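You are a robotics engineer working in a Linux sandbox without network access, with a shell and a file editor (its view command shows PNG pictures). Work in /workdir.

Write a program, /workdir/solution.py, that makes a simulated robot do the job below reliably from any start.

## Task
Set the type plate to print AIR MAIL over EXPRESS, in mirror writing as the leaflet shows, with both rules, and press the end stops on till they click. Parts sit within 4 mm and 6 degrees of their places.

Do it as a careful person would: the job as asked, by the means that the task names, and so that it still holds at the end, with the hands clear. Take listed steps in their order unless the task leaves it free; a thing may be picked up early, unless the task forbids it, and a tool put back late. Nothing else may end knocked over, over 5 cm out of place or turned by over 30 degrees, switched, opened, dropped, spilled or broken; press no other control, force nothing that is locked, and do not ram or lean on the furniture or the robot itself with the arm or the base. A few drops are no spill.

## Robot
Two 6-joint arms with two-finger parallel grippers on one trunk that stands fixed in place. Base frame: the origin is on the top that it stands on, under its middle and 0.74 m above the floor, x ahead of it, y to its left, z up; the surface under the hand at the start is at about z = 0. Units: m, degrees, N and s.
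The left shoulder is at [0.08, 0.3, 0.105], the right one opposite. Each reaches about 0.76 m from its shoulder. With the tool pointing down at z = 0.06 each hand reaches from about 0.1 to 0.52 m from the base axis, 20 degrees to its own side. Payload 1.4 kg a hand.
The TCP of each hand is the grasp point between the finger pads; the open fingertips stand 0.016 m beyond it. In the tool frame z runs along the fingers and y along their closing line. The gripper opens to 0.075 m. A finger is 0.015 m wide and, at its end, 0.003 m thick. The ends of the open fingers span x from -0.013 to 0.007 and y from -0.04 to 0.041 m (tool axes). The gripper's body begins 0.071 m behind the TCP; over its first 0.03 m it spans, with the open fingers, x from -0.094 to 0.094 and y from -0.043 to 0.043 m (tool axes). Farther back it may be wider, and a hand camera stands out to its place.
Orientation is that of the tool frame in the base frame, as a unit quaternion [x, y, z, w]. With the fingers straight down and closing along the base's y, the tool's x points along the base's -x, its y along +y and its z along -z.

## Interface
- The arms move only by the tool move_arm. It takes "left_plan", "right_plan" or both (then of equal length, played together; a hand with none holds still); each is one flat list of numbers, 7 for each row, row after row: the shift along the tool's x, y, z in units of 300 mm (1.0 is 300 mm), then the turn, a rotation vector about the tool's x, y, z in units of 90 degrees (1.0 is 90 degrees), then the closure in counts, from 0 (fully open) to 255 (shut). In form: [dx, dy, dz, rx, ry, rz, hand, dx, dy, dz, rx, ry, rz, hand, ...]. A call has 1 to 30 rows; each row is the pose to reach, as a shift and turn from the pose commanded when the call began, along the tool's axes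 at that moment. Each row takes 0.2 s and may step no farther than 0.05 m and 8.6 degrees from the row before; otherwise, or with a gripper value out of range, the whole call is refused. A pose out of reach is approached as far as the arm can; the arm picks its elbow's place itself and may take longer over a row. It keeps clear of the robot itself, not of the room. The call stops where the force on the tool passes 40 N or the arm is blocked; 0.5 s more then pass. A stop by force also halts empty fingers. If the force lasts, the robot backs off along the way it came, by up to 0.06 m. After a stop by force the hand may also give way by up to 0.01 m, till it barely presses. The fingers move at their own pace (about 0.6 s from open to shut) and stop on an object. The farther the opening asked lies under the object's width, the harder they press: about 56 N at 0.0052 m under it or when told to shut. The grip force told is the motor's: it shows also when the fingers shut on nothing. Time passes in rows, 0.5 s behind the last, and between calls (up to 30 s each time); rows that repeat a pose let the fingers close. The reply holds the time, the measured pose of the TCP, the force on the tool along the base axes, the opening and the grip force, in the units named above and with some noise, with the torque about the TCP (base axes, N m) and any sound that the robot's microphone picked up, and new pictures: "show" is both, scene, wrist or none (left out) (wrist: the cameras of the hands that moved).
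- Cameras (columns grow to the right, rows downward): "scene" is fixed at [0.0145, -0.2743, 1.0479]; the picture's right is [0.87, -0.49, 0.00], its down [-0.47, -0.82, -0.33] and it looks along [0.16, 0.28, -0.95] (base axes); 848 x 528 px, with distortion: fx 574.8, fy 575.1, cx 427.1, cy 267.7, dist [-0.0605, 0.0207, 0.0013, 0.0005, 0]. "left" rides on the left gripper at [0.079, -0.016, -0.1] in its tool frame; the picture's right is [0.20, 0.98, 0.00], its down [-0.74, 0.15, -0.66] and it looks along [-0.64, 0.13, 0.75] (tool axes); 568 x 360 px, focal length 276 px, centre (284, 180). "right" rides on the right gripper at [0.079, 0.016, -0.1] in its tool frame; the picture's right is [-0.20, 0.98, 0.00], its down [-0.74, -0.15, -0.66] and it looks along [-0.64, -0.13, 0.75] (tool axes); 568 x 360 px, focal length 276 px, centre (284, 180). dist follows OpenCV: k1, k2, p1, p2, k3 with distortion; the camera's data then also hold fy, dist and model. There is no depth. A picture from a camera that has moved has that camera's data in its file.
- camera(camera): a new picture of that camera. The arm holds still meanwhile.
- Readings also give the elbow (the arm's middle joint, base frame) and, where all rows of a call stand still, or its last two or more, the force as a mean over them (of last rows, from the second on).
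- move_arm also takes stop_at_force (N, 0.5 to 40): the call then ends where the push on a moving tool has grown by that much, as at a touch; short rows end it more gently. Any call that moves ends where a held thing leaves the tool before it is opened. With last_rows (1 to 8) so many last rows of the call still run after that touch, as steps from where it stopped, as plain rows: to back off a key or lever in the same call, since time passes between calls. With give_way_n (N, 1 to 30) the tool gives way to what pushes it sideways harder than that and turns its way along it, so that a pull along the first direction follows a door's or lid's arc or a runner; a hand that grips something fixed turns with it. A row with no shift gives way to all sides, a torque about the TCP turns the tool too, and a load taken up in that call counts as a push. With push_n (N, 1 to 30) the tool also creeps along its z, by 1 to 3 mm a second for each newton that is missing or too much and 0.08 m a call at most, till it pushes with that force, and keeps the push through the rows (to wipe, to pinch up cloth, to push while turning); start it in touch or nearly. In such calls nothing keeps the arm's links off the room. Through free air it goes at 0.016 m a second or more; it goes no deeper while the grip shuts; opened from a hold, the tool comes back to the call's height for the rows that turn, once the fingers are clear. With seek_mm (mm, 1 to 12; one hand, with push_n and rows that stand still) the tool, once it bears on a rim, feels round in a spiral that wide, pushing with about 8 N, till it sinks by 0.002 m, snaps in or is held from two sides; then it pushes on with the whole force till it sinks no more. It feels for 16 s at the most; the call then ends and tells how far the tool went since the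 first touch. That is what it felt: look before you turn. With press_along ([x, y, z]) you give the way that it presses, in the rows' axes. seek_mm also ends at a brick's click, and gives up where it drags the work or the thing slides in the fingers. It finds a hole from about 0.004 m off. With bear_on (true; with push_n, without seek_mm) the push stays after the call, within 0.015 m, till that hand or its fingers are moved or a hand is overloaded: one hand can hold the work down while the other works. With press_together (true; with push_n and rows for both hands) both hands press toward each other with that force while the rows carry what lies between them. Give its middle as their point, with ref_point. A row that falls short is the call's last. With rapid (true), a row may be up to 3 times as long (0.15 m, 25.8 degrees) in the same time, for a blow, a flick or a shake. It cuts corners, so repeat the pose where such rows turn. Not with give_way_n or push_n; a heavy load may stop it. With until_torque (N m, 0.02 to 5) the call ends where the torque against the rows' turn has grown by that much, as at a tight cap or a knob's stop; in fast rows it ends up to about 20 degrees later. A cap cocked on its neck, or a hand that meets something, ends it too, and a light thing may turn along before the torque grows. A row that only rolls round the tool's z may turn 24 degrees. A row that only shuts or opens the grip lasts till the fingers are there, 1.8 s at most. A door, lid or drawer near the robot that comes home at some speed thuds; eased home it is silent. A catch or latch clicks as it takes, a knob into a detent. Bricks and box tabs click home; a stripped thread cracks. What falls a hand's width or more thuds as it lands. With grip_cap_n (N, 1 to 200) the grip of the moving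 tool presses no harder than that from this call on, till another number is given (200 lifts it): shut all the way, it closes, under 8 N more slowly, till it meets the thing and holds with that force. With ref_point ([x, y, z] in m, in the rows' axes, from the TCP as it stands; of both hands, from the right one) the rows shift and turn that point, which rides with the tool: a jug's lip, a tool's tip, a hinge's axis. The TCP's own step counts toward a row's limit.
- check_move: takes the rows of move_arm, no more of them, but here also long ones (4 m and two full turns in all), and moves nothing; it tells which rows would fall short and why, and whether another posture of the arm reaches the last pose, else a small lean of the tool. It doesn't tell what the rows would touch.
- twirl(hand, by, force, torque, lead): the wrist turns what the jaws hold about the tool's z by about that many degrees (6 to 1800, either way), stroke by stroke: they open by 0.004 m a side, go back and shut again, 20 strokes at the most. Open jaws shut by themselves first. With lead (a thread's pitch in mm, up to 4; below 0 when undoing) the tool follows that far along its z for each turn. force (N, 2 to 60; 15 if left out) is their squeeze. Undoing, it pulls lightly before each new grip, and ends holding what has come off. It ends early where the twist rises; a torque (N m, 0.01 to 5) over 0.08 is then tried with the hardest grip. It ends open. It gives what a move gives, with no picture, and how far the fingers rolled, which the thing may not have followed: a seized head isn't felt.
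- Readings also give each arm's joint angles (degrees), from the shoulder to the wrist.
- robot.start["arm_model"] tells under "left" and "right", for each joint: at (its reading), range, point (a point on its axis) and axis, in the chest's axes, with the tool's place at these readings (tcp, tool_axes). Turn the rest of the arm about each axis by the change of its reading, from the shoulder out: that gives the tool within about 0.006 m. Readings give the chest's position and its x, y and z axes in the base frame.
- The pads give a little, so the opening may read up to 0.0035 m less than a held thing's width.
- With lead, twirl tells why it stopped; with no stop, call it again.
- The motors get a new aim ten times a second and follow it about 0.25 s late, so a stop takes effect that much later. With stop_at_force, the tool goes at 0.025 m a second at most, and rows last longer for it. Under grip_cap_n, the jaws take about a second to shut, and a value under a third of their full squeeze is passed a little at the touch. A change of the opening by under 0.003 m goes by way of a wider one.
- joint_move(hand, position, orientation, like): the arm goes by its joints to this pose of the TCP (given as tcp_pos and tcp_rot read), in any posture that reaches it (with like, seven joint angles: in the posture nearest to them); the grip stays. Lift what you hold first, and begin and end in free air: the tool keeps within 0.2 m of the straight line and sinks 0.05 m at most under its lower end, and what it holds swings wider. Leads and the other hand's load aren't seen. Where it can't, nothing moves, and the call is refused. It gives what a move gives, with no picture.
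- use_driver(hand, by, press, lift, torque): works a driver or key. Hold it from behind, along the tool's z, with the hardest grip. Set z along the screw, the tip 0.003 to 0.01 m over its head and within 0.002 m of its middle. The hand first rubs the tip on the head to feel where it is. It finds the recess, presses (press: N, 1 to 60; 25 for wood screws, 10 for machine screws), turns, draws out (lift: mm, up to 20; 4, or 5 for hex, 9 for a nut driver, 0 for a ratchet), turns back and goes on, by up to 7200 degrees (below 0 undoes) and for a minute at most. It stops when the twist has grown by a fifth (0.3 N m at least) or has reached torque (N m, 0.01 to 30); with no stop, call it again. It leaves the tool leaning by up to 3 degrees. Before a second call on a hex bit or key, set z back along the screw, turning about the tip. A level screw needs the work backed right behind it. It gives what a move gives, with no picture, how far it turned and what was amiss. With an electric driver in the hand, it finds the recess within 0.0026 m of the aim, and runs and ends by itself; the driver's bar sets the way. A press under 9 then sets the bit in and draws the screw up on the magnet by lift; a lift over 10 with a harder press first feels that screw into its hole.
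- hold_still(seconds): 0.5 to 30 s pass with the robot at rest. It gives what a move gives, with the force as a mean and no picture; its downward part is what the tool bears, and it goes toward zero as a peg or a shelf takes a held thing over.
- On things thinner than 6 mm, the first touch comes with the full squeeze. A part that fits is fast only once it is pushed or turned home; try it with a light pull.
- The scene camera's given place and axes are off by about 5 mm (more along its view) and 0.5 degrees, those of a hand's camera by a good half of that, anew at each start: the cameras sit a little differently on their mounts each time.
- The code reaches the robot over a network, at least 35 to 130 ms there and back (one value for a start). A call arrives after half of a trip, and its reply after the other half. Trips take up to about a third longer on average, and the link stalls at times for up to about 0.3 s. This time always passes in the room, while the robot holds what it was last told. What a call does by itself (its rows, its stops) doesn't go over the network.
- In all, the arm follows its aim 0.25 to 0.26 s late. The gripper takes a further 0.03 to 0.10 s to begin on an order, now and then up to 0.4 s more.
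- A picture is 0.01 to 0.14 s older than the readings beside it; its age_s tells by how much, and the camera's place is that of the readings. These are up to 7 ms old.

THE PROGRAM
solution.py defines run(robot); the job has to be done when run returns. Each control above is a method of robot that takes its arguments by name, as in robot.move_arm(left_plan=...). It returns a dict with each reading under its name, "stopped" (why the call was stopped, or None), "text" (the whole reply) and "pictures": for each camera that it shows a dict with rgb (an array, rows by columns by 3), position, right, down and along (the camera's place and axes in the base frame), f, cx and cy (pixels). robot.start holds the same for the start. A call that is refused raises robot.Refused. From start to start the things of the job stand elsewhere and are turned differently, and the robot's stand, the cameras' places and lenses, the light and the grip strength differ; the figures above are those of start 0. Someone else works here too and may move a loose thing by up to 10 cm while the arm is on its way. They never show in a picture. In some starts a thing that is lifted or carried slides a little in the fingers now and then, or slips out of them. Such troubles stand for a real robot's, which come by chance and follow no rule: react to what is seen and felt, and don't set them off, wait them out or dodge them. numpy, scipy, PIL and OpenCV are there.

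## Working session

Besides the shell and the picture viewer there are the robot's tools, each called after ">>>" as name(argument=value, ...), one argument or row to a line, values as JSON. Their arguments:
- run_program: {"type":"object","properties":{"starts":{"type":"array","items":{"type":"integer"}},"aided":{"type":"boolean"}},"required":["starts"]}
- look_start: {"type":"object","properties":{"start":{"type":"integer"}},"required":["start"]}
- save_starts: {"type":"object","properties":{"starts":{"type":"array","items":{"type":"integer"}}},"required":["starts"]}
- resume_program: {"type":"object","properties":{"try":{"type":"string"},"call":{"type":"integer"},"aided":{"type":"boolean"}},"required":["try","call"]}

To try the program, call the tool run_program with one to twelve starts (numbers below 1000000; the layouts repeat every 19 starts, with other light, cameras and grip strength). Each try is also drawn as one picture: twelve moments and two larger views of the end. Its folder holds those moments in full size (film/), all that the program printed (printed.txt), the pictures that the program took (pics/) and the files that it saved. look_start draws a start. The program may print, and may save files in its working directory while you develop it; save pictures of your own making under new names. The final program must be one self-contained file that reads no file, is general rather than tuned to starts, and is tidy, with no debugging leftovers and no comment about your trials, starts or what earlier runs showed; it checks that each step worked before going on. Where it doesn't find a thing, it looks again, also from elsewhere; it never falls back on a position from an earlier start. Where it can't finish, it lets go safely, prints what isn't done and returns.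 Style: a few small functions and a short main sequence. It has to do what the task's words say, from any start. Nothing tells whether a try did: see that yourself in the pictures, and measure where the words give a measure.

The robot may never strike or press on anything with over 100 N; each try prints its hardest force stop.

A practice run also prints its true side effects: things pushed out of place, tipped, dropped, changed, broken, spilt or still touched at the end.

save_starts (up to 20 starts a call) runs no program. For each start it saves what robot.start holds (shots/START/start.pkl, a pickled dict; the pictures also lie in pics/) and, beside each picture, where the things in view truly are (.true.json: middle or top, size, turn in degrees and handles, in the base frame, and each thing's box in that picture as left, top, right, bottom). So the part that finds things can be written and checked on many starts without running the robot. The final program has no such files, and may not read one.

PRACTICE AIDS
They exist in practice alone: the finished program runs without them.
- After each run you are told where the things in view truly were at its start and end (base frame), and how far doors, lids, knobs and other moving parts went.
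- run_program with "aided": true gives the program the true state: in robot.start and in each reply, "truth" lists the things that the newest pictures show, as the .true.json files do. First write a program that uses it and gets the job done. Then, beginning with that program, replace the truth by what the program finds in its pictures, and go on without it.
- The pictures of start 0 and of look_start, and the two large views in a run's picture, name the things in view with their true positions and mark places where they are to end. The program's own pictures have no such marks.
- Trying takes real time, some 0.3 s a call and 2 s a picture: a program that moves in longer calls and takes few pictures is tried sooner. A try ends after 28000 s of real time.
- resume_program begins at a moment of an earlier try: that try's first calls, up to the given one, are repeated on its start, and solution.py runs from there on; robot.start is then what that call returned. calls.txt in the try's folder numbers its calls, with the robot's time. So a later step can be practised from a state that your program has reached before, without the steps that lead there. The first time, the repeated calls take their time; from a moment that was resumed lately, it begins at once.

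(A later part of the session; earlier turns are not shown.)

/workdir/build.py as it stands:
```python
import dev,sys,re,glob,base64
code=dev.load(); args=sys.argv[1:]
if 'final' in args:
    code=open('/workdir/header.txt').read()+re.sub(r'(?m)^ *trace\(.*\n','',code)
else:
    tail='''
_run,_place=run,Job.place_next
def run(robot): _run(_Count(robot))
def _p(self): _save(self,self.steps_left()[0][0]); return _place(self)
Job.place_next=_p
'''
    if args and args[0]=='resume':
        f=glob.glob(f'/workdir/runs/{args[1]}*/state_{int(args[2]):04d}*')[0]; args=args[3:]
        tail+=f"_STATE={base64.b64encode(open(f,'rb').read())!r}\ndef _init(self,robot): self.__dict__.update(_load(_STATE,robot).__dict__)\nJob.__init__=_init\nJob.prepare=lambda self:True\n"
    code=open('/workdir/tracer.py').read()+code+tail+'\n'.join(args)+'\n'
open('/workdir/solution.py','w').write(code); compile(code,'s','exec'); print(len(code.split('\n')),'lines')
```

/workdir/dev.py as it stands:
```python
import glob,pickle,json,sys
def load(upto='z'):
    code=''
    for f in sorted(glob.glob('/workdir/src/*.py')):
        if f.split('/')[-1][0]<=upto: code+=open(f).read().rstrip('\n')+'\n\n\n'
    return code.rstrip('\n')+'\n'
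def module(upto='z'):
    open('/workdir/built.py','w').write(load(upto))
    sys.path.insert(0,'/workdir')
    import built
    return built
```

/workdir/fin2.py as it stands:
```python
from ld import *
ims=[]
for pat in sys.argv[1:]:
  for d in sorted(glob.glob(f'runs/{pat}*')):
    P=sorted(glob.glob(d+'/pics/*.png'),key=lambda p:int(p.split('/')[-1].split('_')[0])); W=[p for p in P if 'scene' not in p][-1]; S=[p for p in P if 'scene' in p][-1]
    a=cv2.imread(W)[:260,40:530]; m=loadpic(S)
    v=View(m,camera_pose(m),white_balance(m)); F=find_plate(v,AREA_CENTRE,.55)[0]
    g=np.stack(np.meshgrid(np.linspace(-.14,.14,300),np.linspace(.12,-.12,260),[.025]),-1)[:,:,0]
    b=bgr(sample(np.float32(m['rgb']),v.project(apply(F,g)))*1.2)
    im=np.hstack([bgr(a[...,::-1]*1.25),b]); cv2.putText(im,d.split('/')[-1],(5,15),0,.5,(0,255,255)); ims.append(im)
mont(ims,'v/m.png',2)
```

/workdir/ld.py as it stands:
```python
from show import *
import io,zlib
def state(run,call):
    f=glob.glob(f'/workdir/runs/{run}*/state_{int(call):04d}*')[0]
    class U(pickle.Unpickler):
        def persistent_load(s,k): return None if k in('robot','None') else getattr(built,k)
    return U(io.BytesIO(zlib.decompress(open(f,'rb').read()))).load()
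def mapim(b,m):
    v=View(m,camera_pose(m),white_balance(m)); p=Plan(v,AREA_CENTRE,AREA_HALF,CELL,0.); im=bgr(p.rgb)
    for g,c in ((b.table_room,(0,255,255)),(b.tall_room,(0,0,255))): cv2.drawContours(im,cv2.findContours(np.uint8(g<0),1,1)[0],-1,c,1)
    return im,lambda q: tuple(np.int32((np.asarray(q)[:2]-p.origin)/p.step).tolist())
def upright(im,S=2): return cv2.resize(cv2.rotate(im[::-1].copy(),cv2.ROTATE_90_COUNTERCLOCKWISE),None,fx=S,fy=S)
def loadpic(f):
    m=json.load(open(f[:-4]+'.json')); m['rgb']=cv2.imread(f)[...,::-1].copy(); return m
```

>>> run_program(
  starts=[400,2033,2075,2046,2026,2082],
)

```text
start 400: the program ran to its end; ended at 1203 s after 628 calls; force stops 0; side effects: none; picture: runs/073_start400/film.png
truly, at the start (base frame, m): type plate middle [0.36, -0.05, 0.011], turned -90.0 degrees; letter a type block middle [0.234, -0.144, 0.012], turned -150.0 degrees; letter i type block middle [0.18, -0.416, 0.012], turned 12.0 degrees; letter r type block middle [0.261, 0.191, 0.012], turned 121.0 degrees; blank type block middle [0.349, -0.333, 0.01], turned 176.0 degrees; letter m type block middle [0.212, 0.22, 0.012], turned -163.0 degrees; letter a type block middle [0.562, -0.031, 0.012], turned 160.0 degrees; letter i type block middle [0.55, -0.136, 0.012], turned 131.0 degrees; letter l type block middle [0.236, 0.094, 0.012], turned -74.0 degrees; letter e type block middle [0.245, -0.332, 0.012], turned -2.0 degrees; letter x type block middle [0.387, 0.217, 0.012], turned -36.0 degrees; letter p type block middle [0.539, -0.292, 0.012], turned 53.0 degrees; letter r type block middle [0.506, 0.309, 0.012], turned -163.0 degrees; letter e type block middle [0.468, 0.216, 0.012], turned -178.0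 degrees; letter s type block middle [0.439, -0.265, 0.012], turned -168.0 degrees; letter s type block middle [0.307, -0.391, 0.012], turned 118.0 degrees
truly, at the end (base frame, m): type plate middle [0.36, -0.05, 0.011], turned -90.0 degrees; letter a type block middle [0.386, -0.132, 0.021], turned -90.0 degrees; letter i type block middle [0.386, -0.112, 0.021], turned 90.0 degrees; letter r type block middle [0.386, -0.092, 0.021], turned -90.0 degrees; blank type block middle [0.386, -0.072, 0.019], turned -90.0 degrees; letter m type block middle [0.386, -0.052, 0.021], turned -90.0 degrees; letter a type block middle [0.386, -0.032, 0.021], turned -90.0 degrees; letter i type block middle [0.386, -0.012, 0.021], turned 90.0 degrees; letter l type block middle [0.386, 0.008, 0.021], turned -90.0 degrees; letter e type block middle [0.334, -0.122, 0.021], turned -90.0 degrees; letter x type block middle [0.334, -0.102, 0.021], turned -90.0 degrees; letter p type block middle [0.334, -0.082, 0.021], turned -90.0 degrees; letter r type block middle [0.334, -0.062, 0.021], turned -90.0 degrees; letter e type block middle [0.334, -0.042, 0.021], turned -90.0 degrees; letter s type block middle [0.334, -0.002, 0.021], turned -90.0 degrees; letter s type block middle [0.334, -0.022, 0.021], turned -90.0 degrees
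Setback: the part lies otherwise.
Setback: the part is not the one expected.
Setback: the part is not the one expected.
Setback: the part is not the one expected.
Setback: the part is not the one expected.
Setback: the part is not the one expected.
Setback: the part is not the one expected.
Setback: the part is not the one expected.
Setback: the part lies otherwise.
Setback: the part has slid in the fingers.
The plate is set.

start 2033: the program ran to its end; ended at 807 s after 432 calls; force stops 0; side effects: none; picture: runs/073_start2033/film.png
truly, at the start (base frame, m): type plate middle [0.31, 0.0, 0.011], turned -90.0 degrees; letter a type block middle [0.433, 0.103, 0.012], turned -48.0 degrees; letter i type block middle [0.332, -0.412, 0.012], turned 22.0 degrees; letter r type block middle [0.269, 0.234, 0.012], turned -133.0 degrees; blank type block middle [0.427, -0.328, 0.01], turned 73.0 degrees; letter m type block middle [0.19, 0.047, 0.012], turned 34.0 degrees; letter a type block middle [0.419, 0.274, 0.012], turned -14.0 degrees; letter i type block middle [0.467, 0.351, 0.012], turned -58.0 degrees; letter l type block middle [0.232, 0.163, 0.012], turned -139.0 degrees; letter e type block middle [0.382, -0.359, 0.012], turned -10.0 degrees; letter p type block middle [0.173, -0.117, 0.012], turned 129.0 degrees; letter r type block middle [0.255, 0.359, 0.012], turned -62.0 degrees; letter e type block middle [0.501, -0.072, 0.012], turned 25.0 degrees; letter s type block middle [0.225, -0.23, 0.012], turned 123.0 degrees; letter s type block middle [0.397, -0.23, 0.012], turned 25.0 degrees; type rule middle [0.379, 0.176, 0.012], turned -13.0 degrees
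truly, at the end (base frame, m): type plate middle [0.31, 0.0, 0.011], turned -90.0 degrees; letter a type block middle [0.336, -0.082, 0.021], turned -90.0 degrees; letter i type block middle [0.336, 0.038, 0.021], turned 90.0 degrees; letter r type block middle [0.336, -0.042, 0.021], turned -90.0 degrees; blank type block middle [0.336, -0.022, 0.019], turned -90.0 degrees; letter m type block middle [0.336, -0.002, 0.021], turned -90.0 degrees; letter a type block middle [0.336, 0.018, 0.021], turned -90.0 degrees; letter i type block middle [0.336, -0.062, 0.021], turned -90.0 degrees; letter l type block middle [0.336, 0.058, 0.021], turned -90.0 degrees; letter e type block middle [0.284, -0.072, 0.021], turned -90.0 degrees; letter x type block middle [0.284, -0.052, 0.021], turned 90.0 degrees; letter p type block middle [0.284, -0.032, 0.021], turned -90.0 degrees; letter r type block middle [0.284, -0.012, 0.021], turned -90.0 degrees; letter e type block middle [0.284, 0.008, 0.021], turned -90.0 degrees; letter s type block middle [0.284, 0.048, 0.021], turned -90.0 degrees; letter s type block middle [0.284, 0.028, 0.021], turned 90.0 degrees
The plate is set.

start 2075: the program ran to its end; ended at 1031 s after 567 calls; force stops 0; side effects: none; picture: runs/073_start2075/film.png
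truly, at the start (base frame, m): type plate middle [0.31, 0.0, 0.011], turned -90.0 degrees; letter a type block middle [0.351, 0.256, 0.012], turned 45.0 degrees; letter i type block middle [0.262, -0.403, 0.012], turned -52.0 degrees; letter r type block middle [0.352, 0.384, 0.012], turned -37.0 degrees; blank type block middle [0.261, -0.312, 0.01], turned -173.0 degrees; letter m type block middle [0.434, 0.145, 0.012], turned -82.0 degrees; letter a type block middle [0.315, 0.166, 0.012], turned -113.0 degrees; letter i type block middle [0.414, 0.356, 0.012], turned 52.0 degrees; letter l type block middle [0.158, 0.125, 0.012], turned 101.0 degrees; letter e type block middle [0.437, -0.423, 0.012], turned 138.0 degrees; letter x type block middle [0.485, 0.285, 0.012], turned -25.0 degrees; letter p type block middle [0.51, -0.066, 0.012], turned -122.0 degrees; letter r type block middle [0.271, 0.362, 0.012], turned 23.0 degrees; letter e type block middle [0.459, 0.041, 0.012], turned -105.0 degrees; letter s type block middle [0.172, 0.073, 0.012], turned -26.0 degrees; letter s type block middle [0.188, -0.338, 0.012], turned 88.0 degrees
truly, at the end (base frame, m): type plate middle [0.31, 0.0, 0.011], turned -90.0 degrees; letter a type block middle [0.336, 0.018, 0.021], turned -90.0 degrees; letter i type block middle [0.336, -0.062, 0.021], turned 90.0 degrees; letter r type block middle [0.336, -0.042, 0.021], turned -90.0 degrees; blank type block middle [0.336, -0.022, 0.019], turned -90.0 degrees; letter m type block middle [0.336, -0.002, 0.021], turned -90.0 degrees; letter a type block middle [0.336, -0.082, 0.021], turned -90.0 degrees; letter i type block middle [0.336, 0.038, 0.021], turned -90.0 degrees; letter l type block middle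 [0.336, 0.058, 0.021], turned -90.0 degrees; letter e type block middle [0.284, -0.072, 0.021], turned -90.0 degrees; letter x type block middle [0.284, -0.052, 0.021], turned -90.0 degrees; letter p type block middle [0.284, -0.032, 0.021], turned -90.0 degrees; letter r type block middle [0.284, -0.012, 0.021], turned -90.0 degrees; letter e type block middle [0.284, 0.008, 0.021], turned -90.0 degrees; letter s type block middle [0.284, 0.028, 0.021], turned -90.0 degrees; letter s type block middle [0.284, 0.048, 0.021], turned 89.0 degrees
Setback: the part is not the one expected.
Setback: the part does not go in.
The plate is set.

start 2046: the program ran to its end; ended at 1084 s after 619 calls; force stops 0; side effects: none; picture: runs/073_start2046/film.png
truly, at the start (base frame, m): type plate middle [0.389, -0.12, 0.011], turned 178.0 degrees; letter a type block middle [0.299, 0.066, 0.012], turned -50.0 degrees; letter i type block middle [0.172, -0.405, 0.012], turned -143.0 degrees; letter r type block middle [0.352, 0.051, 0.012], turned 15.0 degrees; blank type block middle [0.268, -0.563, 0.01], turned 80.0 degrees; letter m type block middle [0.525, 0.017, 0.012], turned -55.0 degrees; letter a type block middle [0.236, -0.16, 0.012], turned 67.0 degrees; letter i type block middle [0.154, -0.045, 0.012], turned -80.0 degrees; letter l type block middle [0.301, 0.146, 0.012], turned 18.0 degrees; letter e type block middle [0.57, -0.378, 0.012], turned 54.0 degrees; letter x type block middle [0.559, 0.119, 0.012], turned -63.0 degrees; letter p type block middle [0.53, -0.489, 0.012], turned -141.0 degrees; letter r type block middle [0.533, 0.214, 0.012], turned 3.0 degrees; letter e type block middle [0.562, -0.141, 0.012],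 turned 74.0 degrees; letter s type block middle [0.34, -0.488, 0.012], turned 127.0 degrees; letter s type block middle [0.298, -0.377, 0.012], turned -137.0 degrees
truly, at the end (base frame, m): type plate middle [0.389, -0.12, 0.011], turned 178.0 degrees; letter a type block middle [0.306, -0.144, 0.021], turned 178.0 degrees; letter i type block middle [0.326, -0.144, 0.021], turned 178.0 degrees; letter r type block middle [0.346, -0.145, 0.021], turned 178.0 degrees; blank type block middle [0.366, -0.146, 0.019], turned 178.0 degrees; letter m type block middle [0.386, -0.146, 0.021], turned 178.0 degrees; letter a type block middle [0.406, -0.147, 0.021], turned 178.0 degrees; letter i type block middle [0.426, -0.147, 0.021], turned 178.0 degrees; letter l type block middle [0.446, -0.148, 0.021], turned 178.0 degrees; letter e type block middle [0.397, -0.094, 0.021], turned 178.0 degrees; letter x type block middle [0.337, -0.093, 0.021], turned -2.0 degrees; letter p type block middle [0.357, -0.093, 0.021], turned 178.0 degrees; letter r type block middle [0.377, -0.093, 0.021], turned 178.0 degrees; letter e type block middle [0.317, -0.091, 0.021], turned 178.0 degrees; letter s type block middle [0.417, -0.095, 0.021], turned 178.0 degrees; letter s type block middle [0.438, -0.095, 0.021], turned 178.0 degrees
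Setback: the part is not the one expected.
Setback: the part has slipped out.
Setback: the part does not go in.
Setback: the part has slipped out.
The plate is set.

start 2026: the program ran to its end; ended at 993 s after 518 calls; force stops 0; side effects: none; picture: runs/073_start2026/film.png
truly, at the start (base frame, m): type plate middle [0.36, 0.05, 0.011], turned -90.0 degrees; letter a type block middle [0.351, 0.235, 0.012], turned 118.0 degrees; letter i type block middle [0.453, -0.251, 0.012], turned 5.0 degrees; letter r type block middle [0.345, 0.324, 0.012], turned 159.0 degrees; blank type block middle [0.335, -0.333, 0.01], turned 5.0 degrees; letter m type block middle [0.226, 0.038, 0.012], turned 39.0 degrees; letter a type block middle [0.284, 0.285, 0.012], turned 72.0 degrees; letter i type block middle [0.282, 0.237, 0.012], turned -172.0 degrees; letter l type block middle [0.481, 0.014, 0.012], turned -4.0 degrees; letter e type block middle [0.366, -0.255, 0.012], turned -108.0 degrees; letter x type block middle [0.498, 0.116, 0.012], turned 24.0 degrees; letter p type block middle [0.48, -0.113, 0.012], turned -147.0 degrees; letter r type block middle [0.437, 0.381, 0.012], turned 16.0 degrees; letter e type block middle [0.457, 0.212, 0.012], turned -142.0 degrees; letter s type block middle [0.574, -0.098, 0.012], turned -75.0 degrees; letter s type block middle [0.112, -0.153, 0.012], turned -148.0 degrees
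truly, at the end (base frame, m): type plate middle [0.336, 0.036, 0.011], turned -92.0 degrees; letter a type block middle [0.363, 0.053, 0.021], turned -92.0 degrees; letter i type block middle [0.36, -0.027, 0.021], turned 88.0 degrees; letter r type block middle [0.31, 0.024, 0.021], turned -92.0 degrees; blank type block middle [0.361, 0.013, 0.019], turned 88.0 degrees; letter m type block middle [0.362, 0.033, 0.021], turned -92.0 degrees; letter a type block middle [0.359, -0.047, 0.021], turned -92.0 degrees; letter i type block middle [0.363, 0.073, 0.021], turned 88.0 degrees; letter l type block middle [0.364, 0.093, 0.021], turned -92.0 degrees; letter e type block middle [0.308, -0.036, 0.021], turned -92.0 degrees; letter x type block middle [0.308, -0.016, 0.021], turned -92.0 degrees; letter p type block middle [0.309, 0.004, 0.021], turned -92.0 degrees; letter r type block middle [0.36, -0.007, 0.021], turned -92.0 degrees; letter e type block middle [0.31, 0.044, 0.021], turned -92.0 degrees; letter s type block middle [0.311, 0.084, 0.021], turned 88.0 degrees; letter s type block middle [0.31, 0.064, 0.021], turned -92.0 degrees
The plate is set.

start 2082: the program ran to its end; ended at 802 s after 464 calls; force stops 0; side effects: none; picture: runs/073_start2082/film.png
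truly, at the start (base frame, m): type plate middle [0.431, -0.205, 0.011], turned -45.0 degrees; letter a type block middle [0.547, -0.308, 0.012], turned 6.0 degrees; letter i type block middle [0.31, -0.285, 0.012], turned 112.0 degrees; letter r type block middle [0.504, 0.02, 0.012], turned 153.0 degrees; blank type block middle [0.646, -0.107, 0.01], turned -73.0 degrees; letter m type block middle [0.16, -0.184, 0.012], turned -41.0 degrees; letter a type block middle [0.193, 0.023, 0.012], turned 92.0 degrees; letter i type block middle [0.362, -0.315, 0.012], turned -161.0 degrees; letter l type block middle [0.423, -0.035, 0.012], turned -65.0 degrees; letter e type block middle [0.614, -0.322, 0.012], turned 99.0 degrees; letter x type block middle [0.142, 0.08, 0.012], turned -98.0 degrees; letter p type block middle [0.622, -0.204, 0.012], turned -143.0 degrees; letter r type block middle [0.236, -0.005, 0.012], turned 119.0 degrees; letter e type block middle [0.263, -0.08, 0.012], turned -31.0 degrees; letter s type block middle [0.643, -0.389, 0.012], turned 99.0 degrees; letter s type block middle [0.488, -0.089, 0.012], turned 20.0 degrees
truly, at the end (base frame, m): type plate middle [0.381, -0.174, 0.011], turned -48.0 degrees; letter a type block middle [0.389, -0.144, 0.021], turned -48.0 degrees; letter i type block middle [0.375, -0.129, 0.021], turned 132.0 degrees; letter r type block middle [0.37, -0.201, 0.021], turned -48.0 degrees; blank type block middle [0.415, -0.174, 0.019], turned -48.0 degrees; letter m type block middle [0.402, -0.159, 0.021], turned -48.0 degrees; letter a type block middle [0.455, -0.218, 0.021], turned -48.0 degrees; letter i type block middle [0.442, -0.203, 0.021], turned 132.0 degrees; letter l type block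 middle [0.362, -0.114, 0.021], turned -48.0 degrees; letter e type block middle [0.356, -0.186, 0.021], turned -48.0 degrees; letter x type block middle [0.397, -0.23, 0.021], turned 132.0 degrees; letter p type block middle [0.383, -0.216, 0.021], turned -48.0 degrees; letter r type block middle [0.428, -0.189, 0.021], turned -48.0 degrees; letter e type block middle [0.41, -0.245, 0.021], turned -48.0 degrees; letter s type block middle [0.329, -0.156, 0.021], turned -47.0 degrees; letter s type block middle [0.343, -0.171, 0.021], turned -48.0 degrees
Setback: the part is not the one expected.
The plate is set.
```

```bash
cd /workdir; cp -r src src_bak9; python3 fin2.py 073; for s in 2026 2082; do grep -E "^[0-9]+ (survey|way round|setback|move|stopped)" runs/073_start$s/trace.txt | head -12 | sed -E 's/ +/ /g' | cut -c1-130; done
```

```text
0 survey plate (0.360,0.053,90) A(0.350,0.240,120) A(0.282,0.292,70) E(0.359,-0.255,-105) E(0.457,0.216,-140) I(0.446,-0.251,5) I(
1 survey plate (0.360,0.052,89) A(0.350,0.240,120) A(0.282,0.292,70) E(0.358,-0.254,-105) E(0.457,0.216,-140) I(0.446,-0.251,5) I(
2 survey plate (0.360,0.053,89) A(0.350,0.240,120) A(0.283,0.292,70) E(0.359,-0.255,-105) E(0.457,0.216,-140) I(0.446,-0.251,5) I(
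3 way round L t=21.9 [(177, 0.88), (198, 0.98)]
5 way round L t=24.3 [(165, 0.93), (131, 0.74)]
7 way round L t=27.6 [(154, 0.99), (130, 0.84)]
9 way round R t=41.4 [(194, 0.99), (172, 0.89)]
11 way round R t=43.7 [(134, 0.97), (110, 0.79)]
13 way round R t=46.7 [(222, 0.99), (193, 0.87)]
15 move A cost 0.01 left (0.283,0.292,70) lean 15 w 28 mid 3 skew 0 set spot None
40 move I cost 0.01 right (0.446,-0.251,-175) lean 15 w 28 mid 3 skew 0 set spot None
68 move R cost 0.01 left (0.440,0.389,15) lean 15 w 28 mid 3 skew 0 set spot None
0 survey plate (0.441,-0.202,135) A(0.198,0.027,90) E(0.269,-0.075,-30) I(0.368,-0.309,20) I(0.316,-0.279,110) L(0.428,-0.030,-65)
1 survey plate (0.440,-0.203,135) A(0.198,0.027,90) A(0.551,-0.301,10) E(0.269,-0.075,-30) E(0.619,-0.316,100) I(0.368,-0.309,20) 
2 survey plate (0.440,-0.202,135) A(0.198,0.027,90) A(0.551,-0.301,10) E(0.269,-0.075,-30) E(0.619,-0.316,100) I(0.368,-0.309,20) 
3 way round R t=20.3 [(158, 0.84), (185, 0.98)]
5 way round R t=22.5 [(207, 0.95), (182, 0.84)]
7 way round R t=25.6 [(129, 0.99), (109, 0.87)]
9 way round L t=38.8 [(121, 1.0), (103, 0.85)]
11 way round L t=40.8 [(174, 0.97), (150, 0.87)]
13 way round L t=43.9 [(152, 0.92), (136, 0.81)]
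15 move A cost 0.01 right (0.198,0.027,90) lean 15 w 28 mid 3 skew 0 set spot None
40 move I cost 0.01 right (0.368,-0.309,20) lean 15 w 28 mid 3 skew 0 set spot None
68 move R cost 0.01 right (0.243,0.004,120) lean 15 w 28 mid 3 skew 0 set spot None
```

View /workdir/v/m.png

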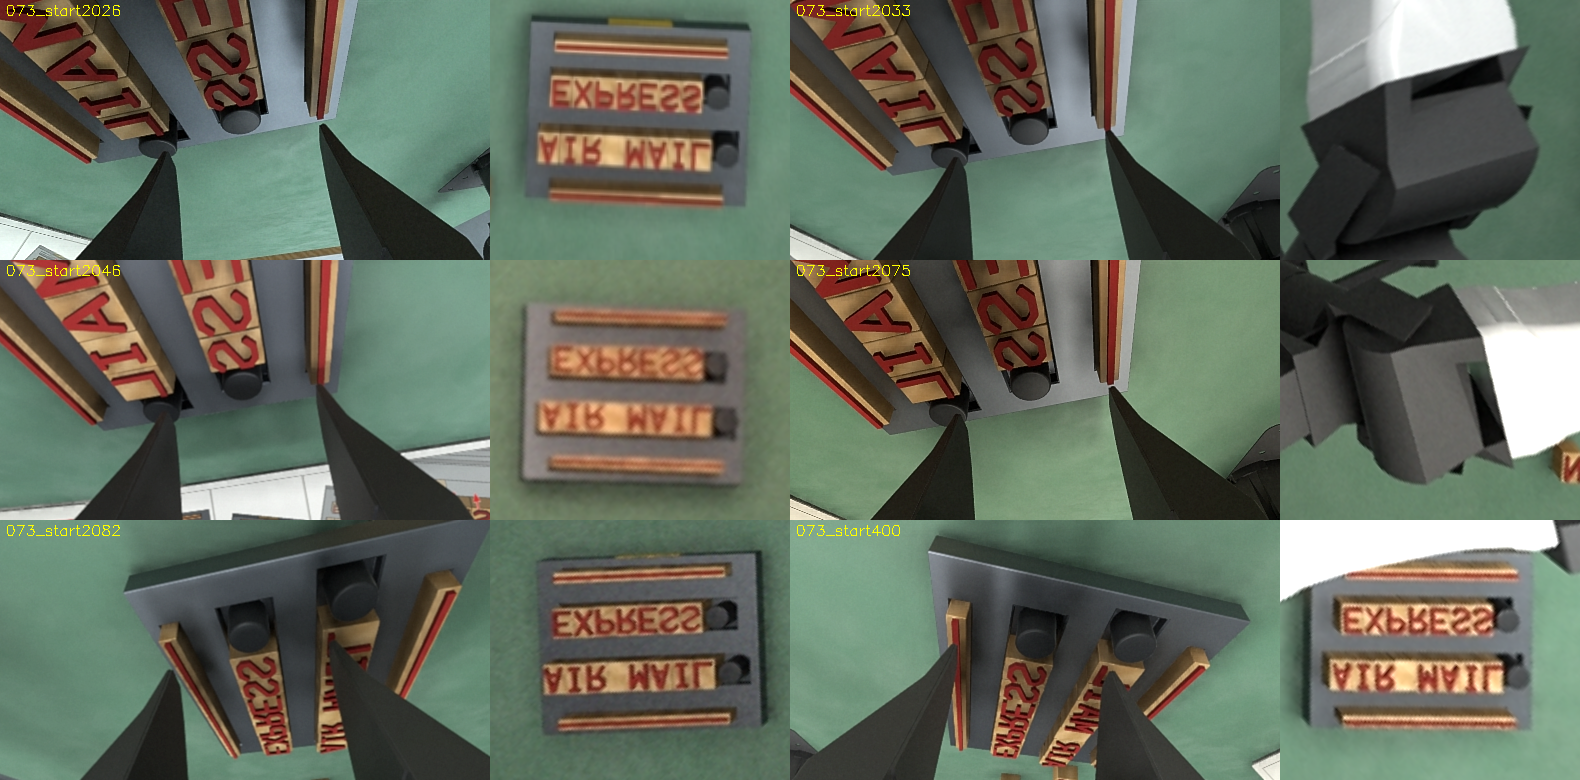

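```bash
cd /workdir; for s in 2026 2082; do echo == $s; grep -E "^[0-9]+ (survey|setback|move|stopped)" runs/073_start$s/trace.txt | sed -E 's/ +/ /g' | cut -c1-60 | grep -vE "^[0-9]+ stopped" | pr -2 -t -w 130; grep -E "^[0-9]+ plate" runs/073_start$s/trace.txt | sed -E 's/ +/ /g; s/\[ /[/' | awk '{s=$0; sub(/.*\[/,"",s); sub(/\]/,"",s); split(s,a," "); if (a[1]^2+a[2]^2>16) print}' | cut -c1-120; done
```

```text
== 2026
0 survey plate (0.360,0.053,90) A(0.350,0.240,120) A(0.282,0	 352 move R cost 1.06 left (0.345,0.329,160) lean 15 w 20 mid
1 survey plate (0.360,0.052,89) A(0.350,0.240,120) A(0.282,0	 360 move R cost 0.01 left (0.165,-0.000,-60) lean 15 w 28 mi
2 survey plate (0.360,0.053,89) A(0.350,0.240,120) A(0.283,0	 388 move E cost 1.06 left (0.457,0.216,-140) lean 15 w 20 mi
15 move A cost 0.01 left (0.283,0.292,70) lean 15 w 28 mid 3	 396 move E cost 0.01 left (0.164,-0.001,-150) lean 15 w 28 m
40 move I cost 0.01 right (0.446,-0.251,-175) lean 15 w 28 m	 424 move S cost 0.01 right (0.110,-0.148,-150) lean 15 w 28
68 move R cost 0.01 left (0.440,0.389,15) lean 15 w 28 mid 3	 458 move S cost 1.20 right (0.573,-0.096,-80) lean 25 w 20 m
99 move blank cost 0.01 right (0.327,-0.333,-175) lean 15 w	 466 move S cost 0.01 left (0.165,0.001,-150) lean 15 w 28 mi
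136 move M cost 0.16 left (0.222,0.042,40) lean 15 w 28 mid	 494 survey plate (0.335,0.038,-92) I(0.210,-0.368,75) I(0.25
164 move A cost 1.06 left (0.354,0.240,120) lean 15 w 20 mid	 495 move rule cost 0.01 left (0.399,0.264,-94) lean 15 w 10
172 move A cost 0.01 left (0.165,-0.001,-60) lean 15 w 28 mi	 516 move rule cost 2.26 right (0.204,-0.361,-16) lean 15 w 1
200 move I cost 0.01 left (0.280,0.243,5) lean 15 w 28 mid 3	 525 move rule cost 0.01 left (0.208,0.090,-90) lean 15 w 10
228 move L cost 0.11 left (0.478,0.015,-5) lean 25 w 28 mid	 555 move stop cost 0.01 left (0.268,0.346,30) lean 15 w 21 m
259 move E cost 0.01 right (0.362,-0.253,-105) lean 15 w 28	 575 move stop cost 0.11 right (0.540,-0.014,-150) lean 25 w
293 move X cost 0.04 left (0.498,0.119,25) lean 15 w 28 mid	 600 survey plate (0.335,0.038,-92) N(0.420,-0.114,85) T(0.35
321 move P cost 0.01 right (0.479,-0.111,-145) lean 15 w 28
6 plate L t=24.3 165 0.93 0.85 [13.2 -24. 0.2 -0. 0. -1.4]
10 plate R t=41.4 194 0.99 0.97 [-12. -1.6 4.4 1.6 2.9 -0.4]
== 2082
0 survey plate (0.441,-0.202,135) A(0.198,0.027,90) E(0.269,	 304 survey plate (0.390,-0.173,-48) E(0.626,-0.322,100) N(0.
1 survey plate (0.440,-0.203,135) A(0.198,0.027,90) A(0.551,	 305 move P cost 1.42 right (0.626,-0.199,-140) lean 35 w 28
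2 survey plate (0.440,-0.202,135) A(0.198,0.027,90) A(0.551,	 314 move P cost 0.01 right (0.256,-0.045,150) lean 15 w 28 m
15 move A cost 0.01 right (0.198,0.027,90) lean 15 w 28 mid	 339 move R cost 1.52 right (0.513,0.024,155) lean 35 w 20 mi
40 move I cost 0.01 right (0.368,-0.309,20) lean 15 w 28 mid	 348 move R cost 0.01 right (0.254,-0.225,60) lean 15 w 28 mi
68 move R cost 0.01 right (0.243,0.004,120) lean 15 w 28 mid	 388 move E cost 1.17 right (0.626,-0.322,100) lean 25 w 20 m
93 move blank cost 1.82 right (0.650,-0.102,-75) lean 45 w 2	 396 move E cost 0.01 right (0.255,-0.226,60) lean 15 w 28 mi
102 move blank cost 0.01 right (0.255,-0.225,-30) lean 15 w	 424 move S cost 0.01 right (0.492,-0.083,20) lean 15 w 28 mi
127 move M cost 0.02 right (0.166,-0.179,-40) lean 15 w 28 m	 452 move S cost 1.40 right (0.655,-0.389,-80) lean 35 w 20 m
152 move A cost 0.01 right (0.551,-0.301,10) lean 15 w 28 mi	 462 move S cost 0.01 right (0.256,-0.224,60) lean 15 w 28 mi
192 move I cost 0.01 right (0.317,-0.282,-70) lean 15 w 28 m	 490 move rule cost 0.02 right (0.351,0.038,-27) lean 15 w 10
220 move L cost 0.06 right (0.428,-0.030,-65) lean 15 w 28 m	 508 move rule cost 3.07 right (0.695,-0.295,-58) lean 45 w 1
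248 move E cost 0.01 right (0.271,-0.076,-30) lean 15 w 28 m	 517 move rule cost 0.01 right (0.299,-0.315,-60) lean 15 w 1
276 move X cost 0.01 right (0.144,0.096,80) lean 15 w 28 mid	 553 move stop cost 0.01 right (0.450,-0.434,0) lean 15 w 21
301 move P cost 1.79 right (0.634,-0.203,-140) lean 45 w 20	 573 move stop cost 0.01 right (0.151,-0.022,60) lean 15 w 21
303 setback the part is not the one expected			 593 survey plate (0.389,-0.173,-49) N(0.603,-0.277,130) T(0.
4 plate R t=20.3 185 0.98 0.97 [-7.6 -6.4 -1.8 1.3 0.4 -1.3]
8 plate R t=25.6 129 0.99 0.98 [-56.7 -14.7 -0.1 0.1 0. -3.3]
10 plate L t=38.8 121 1.00 1.00 [-6.8 -3.9 -4.3 0.8 1.2 -2.5]
```

```bash
cd /workdir; python3 build.py final; cp solution.py final_bak9.py; head -30 solution.py; grep -n "trace\|open(\|pickle" solution.py | head; python3 -m pyflakes solution.py 2>&1 | head; awk 'length>135' solution.py | wc -l
```

```text
2068 lines
"""Sets a stamp's type plate: AIR MAIL over EXPRESS in mirror writing, both rules, then the end stops.

The fixed camera maps the table. The hand cameras read each part, calibrate the arms against the plate and
guide every pick and every placing. A part that cannot be set with the first grip is put down and taken anew;
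one that lies too far off for any grip is first swept nearer with a rule.
"""
import copy
import itertools
import re
from dataclasses import dataclass, field
from functools import lru_cache

import cv2
import numpy as np
from scipy import ndimage
from scipy.spatial.transform import Rotation

MM = 0.001
DEG = np.pi / 180
UP = np.array([0.0, 0.0, 1.0])


# ---------------------------------------------------------------- geometry

def turn(vector):
    """Rotation matrix of a rotation vector."""
    return cv2.Rodrigues(np.asarray(vector, float))[0]


def turn_vector(rotation):
python3.13: No module named pyflakes
0
```

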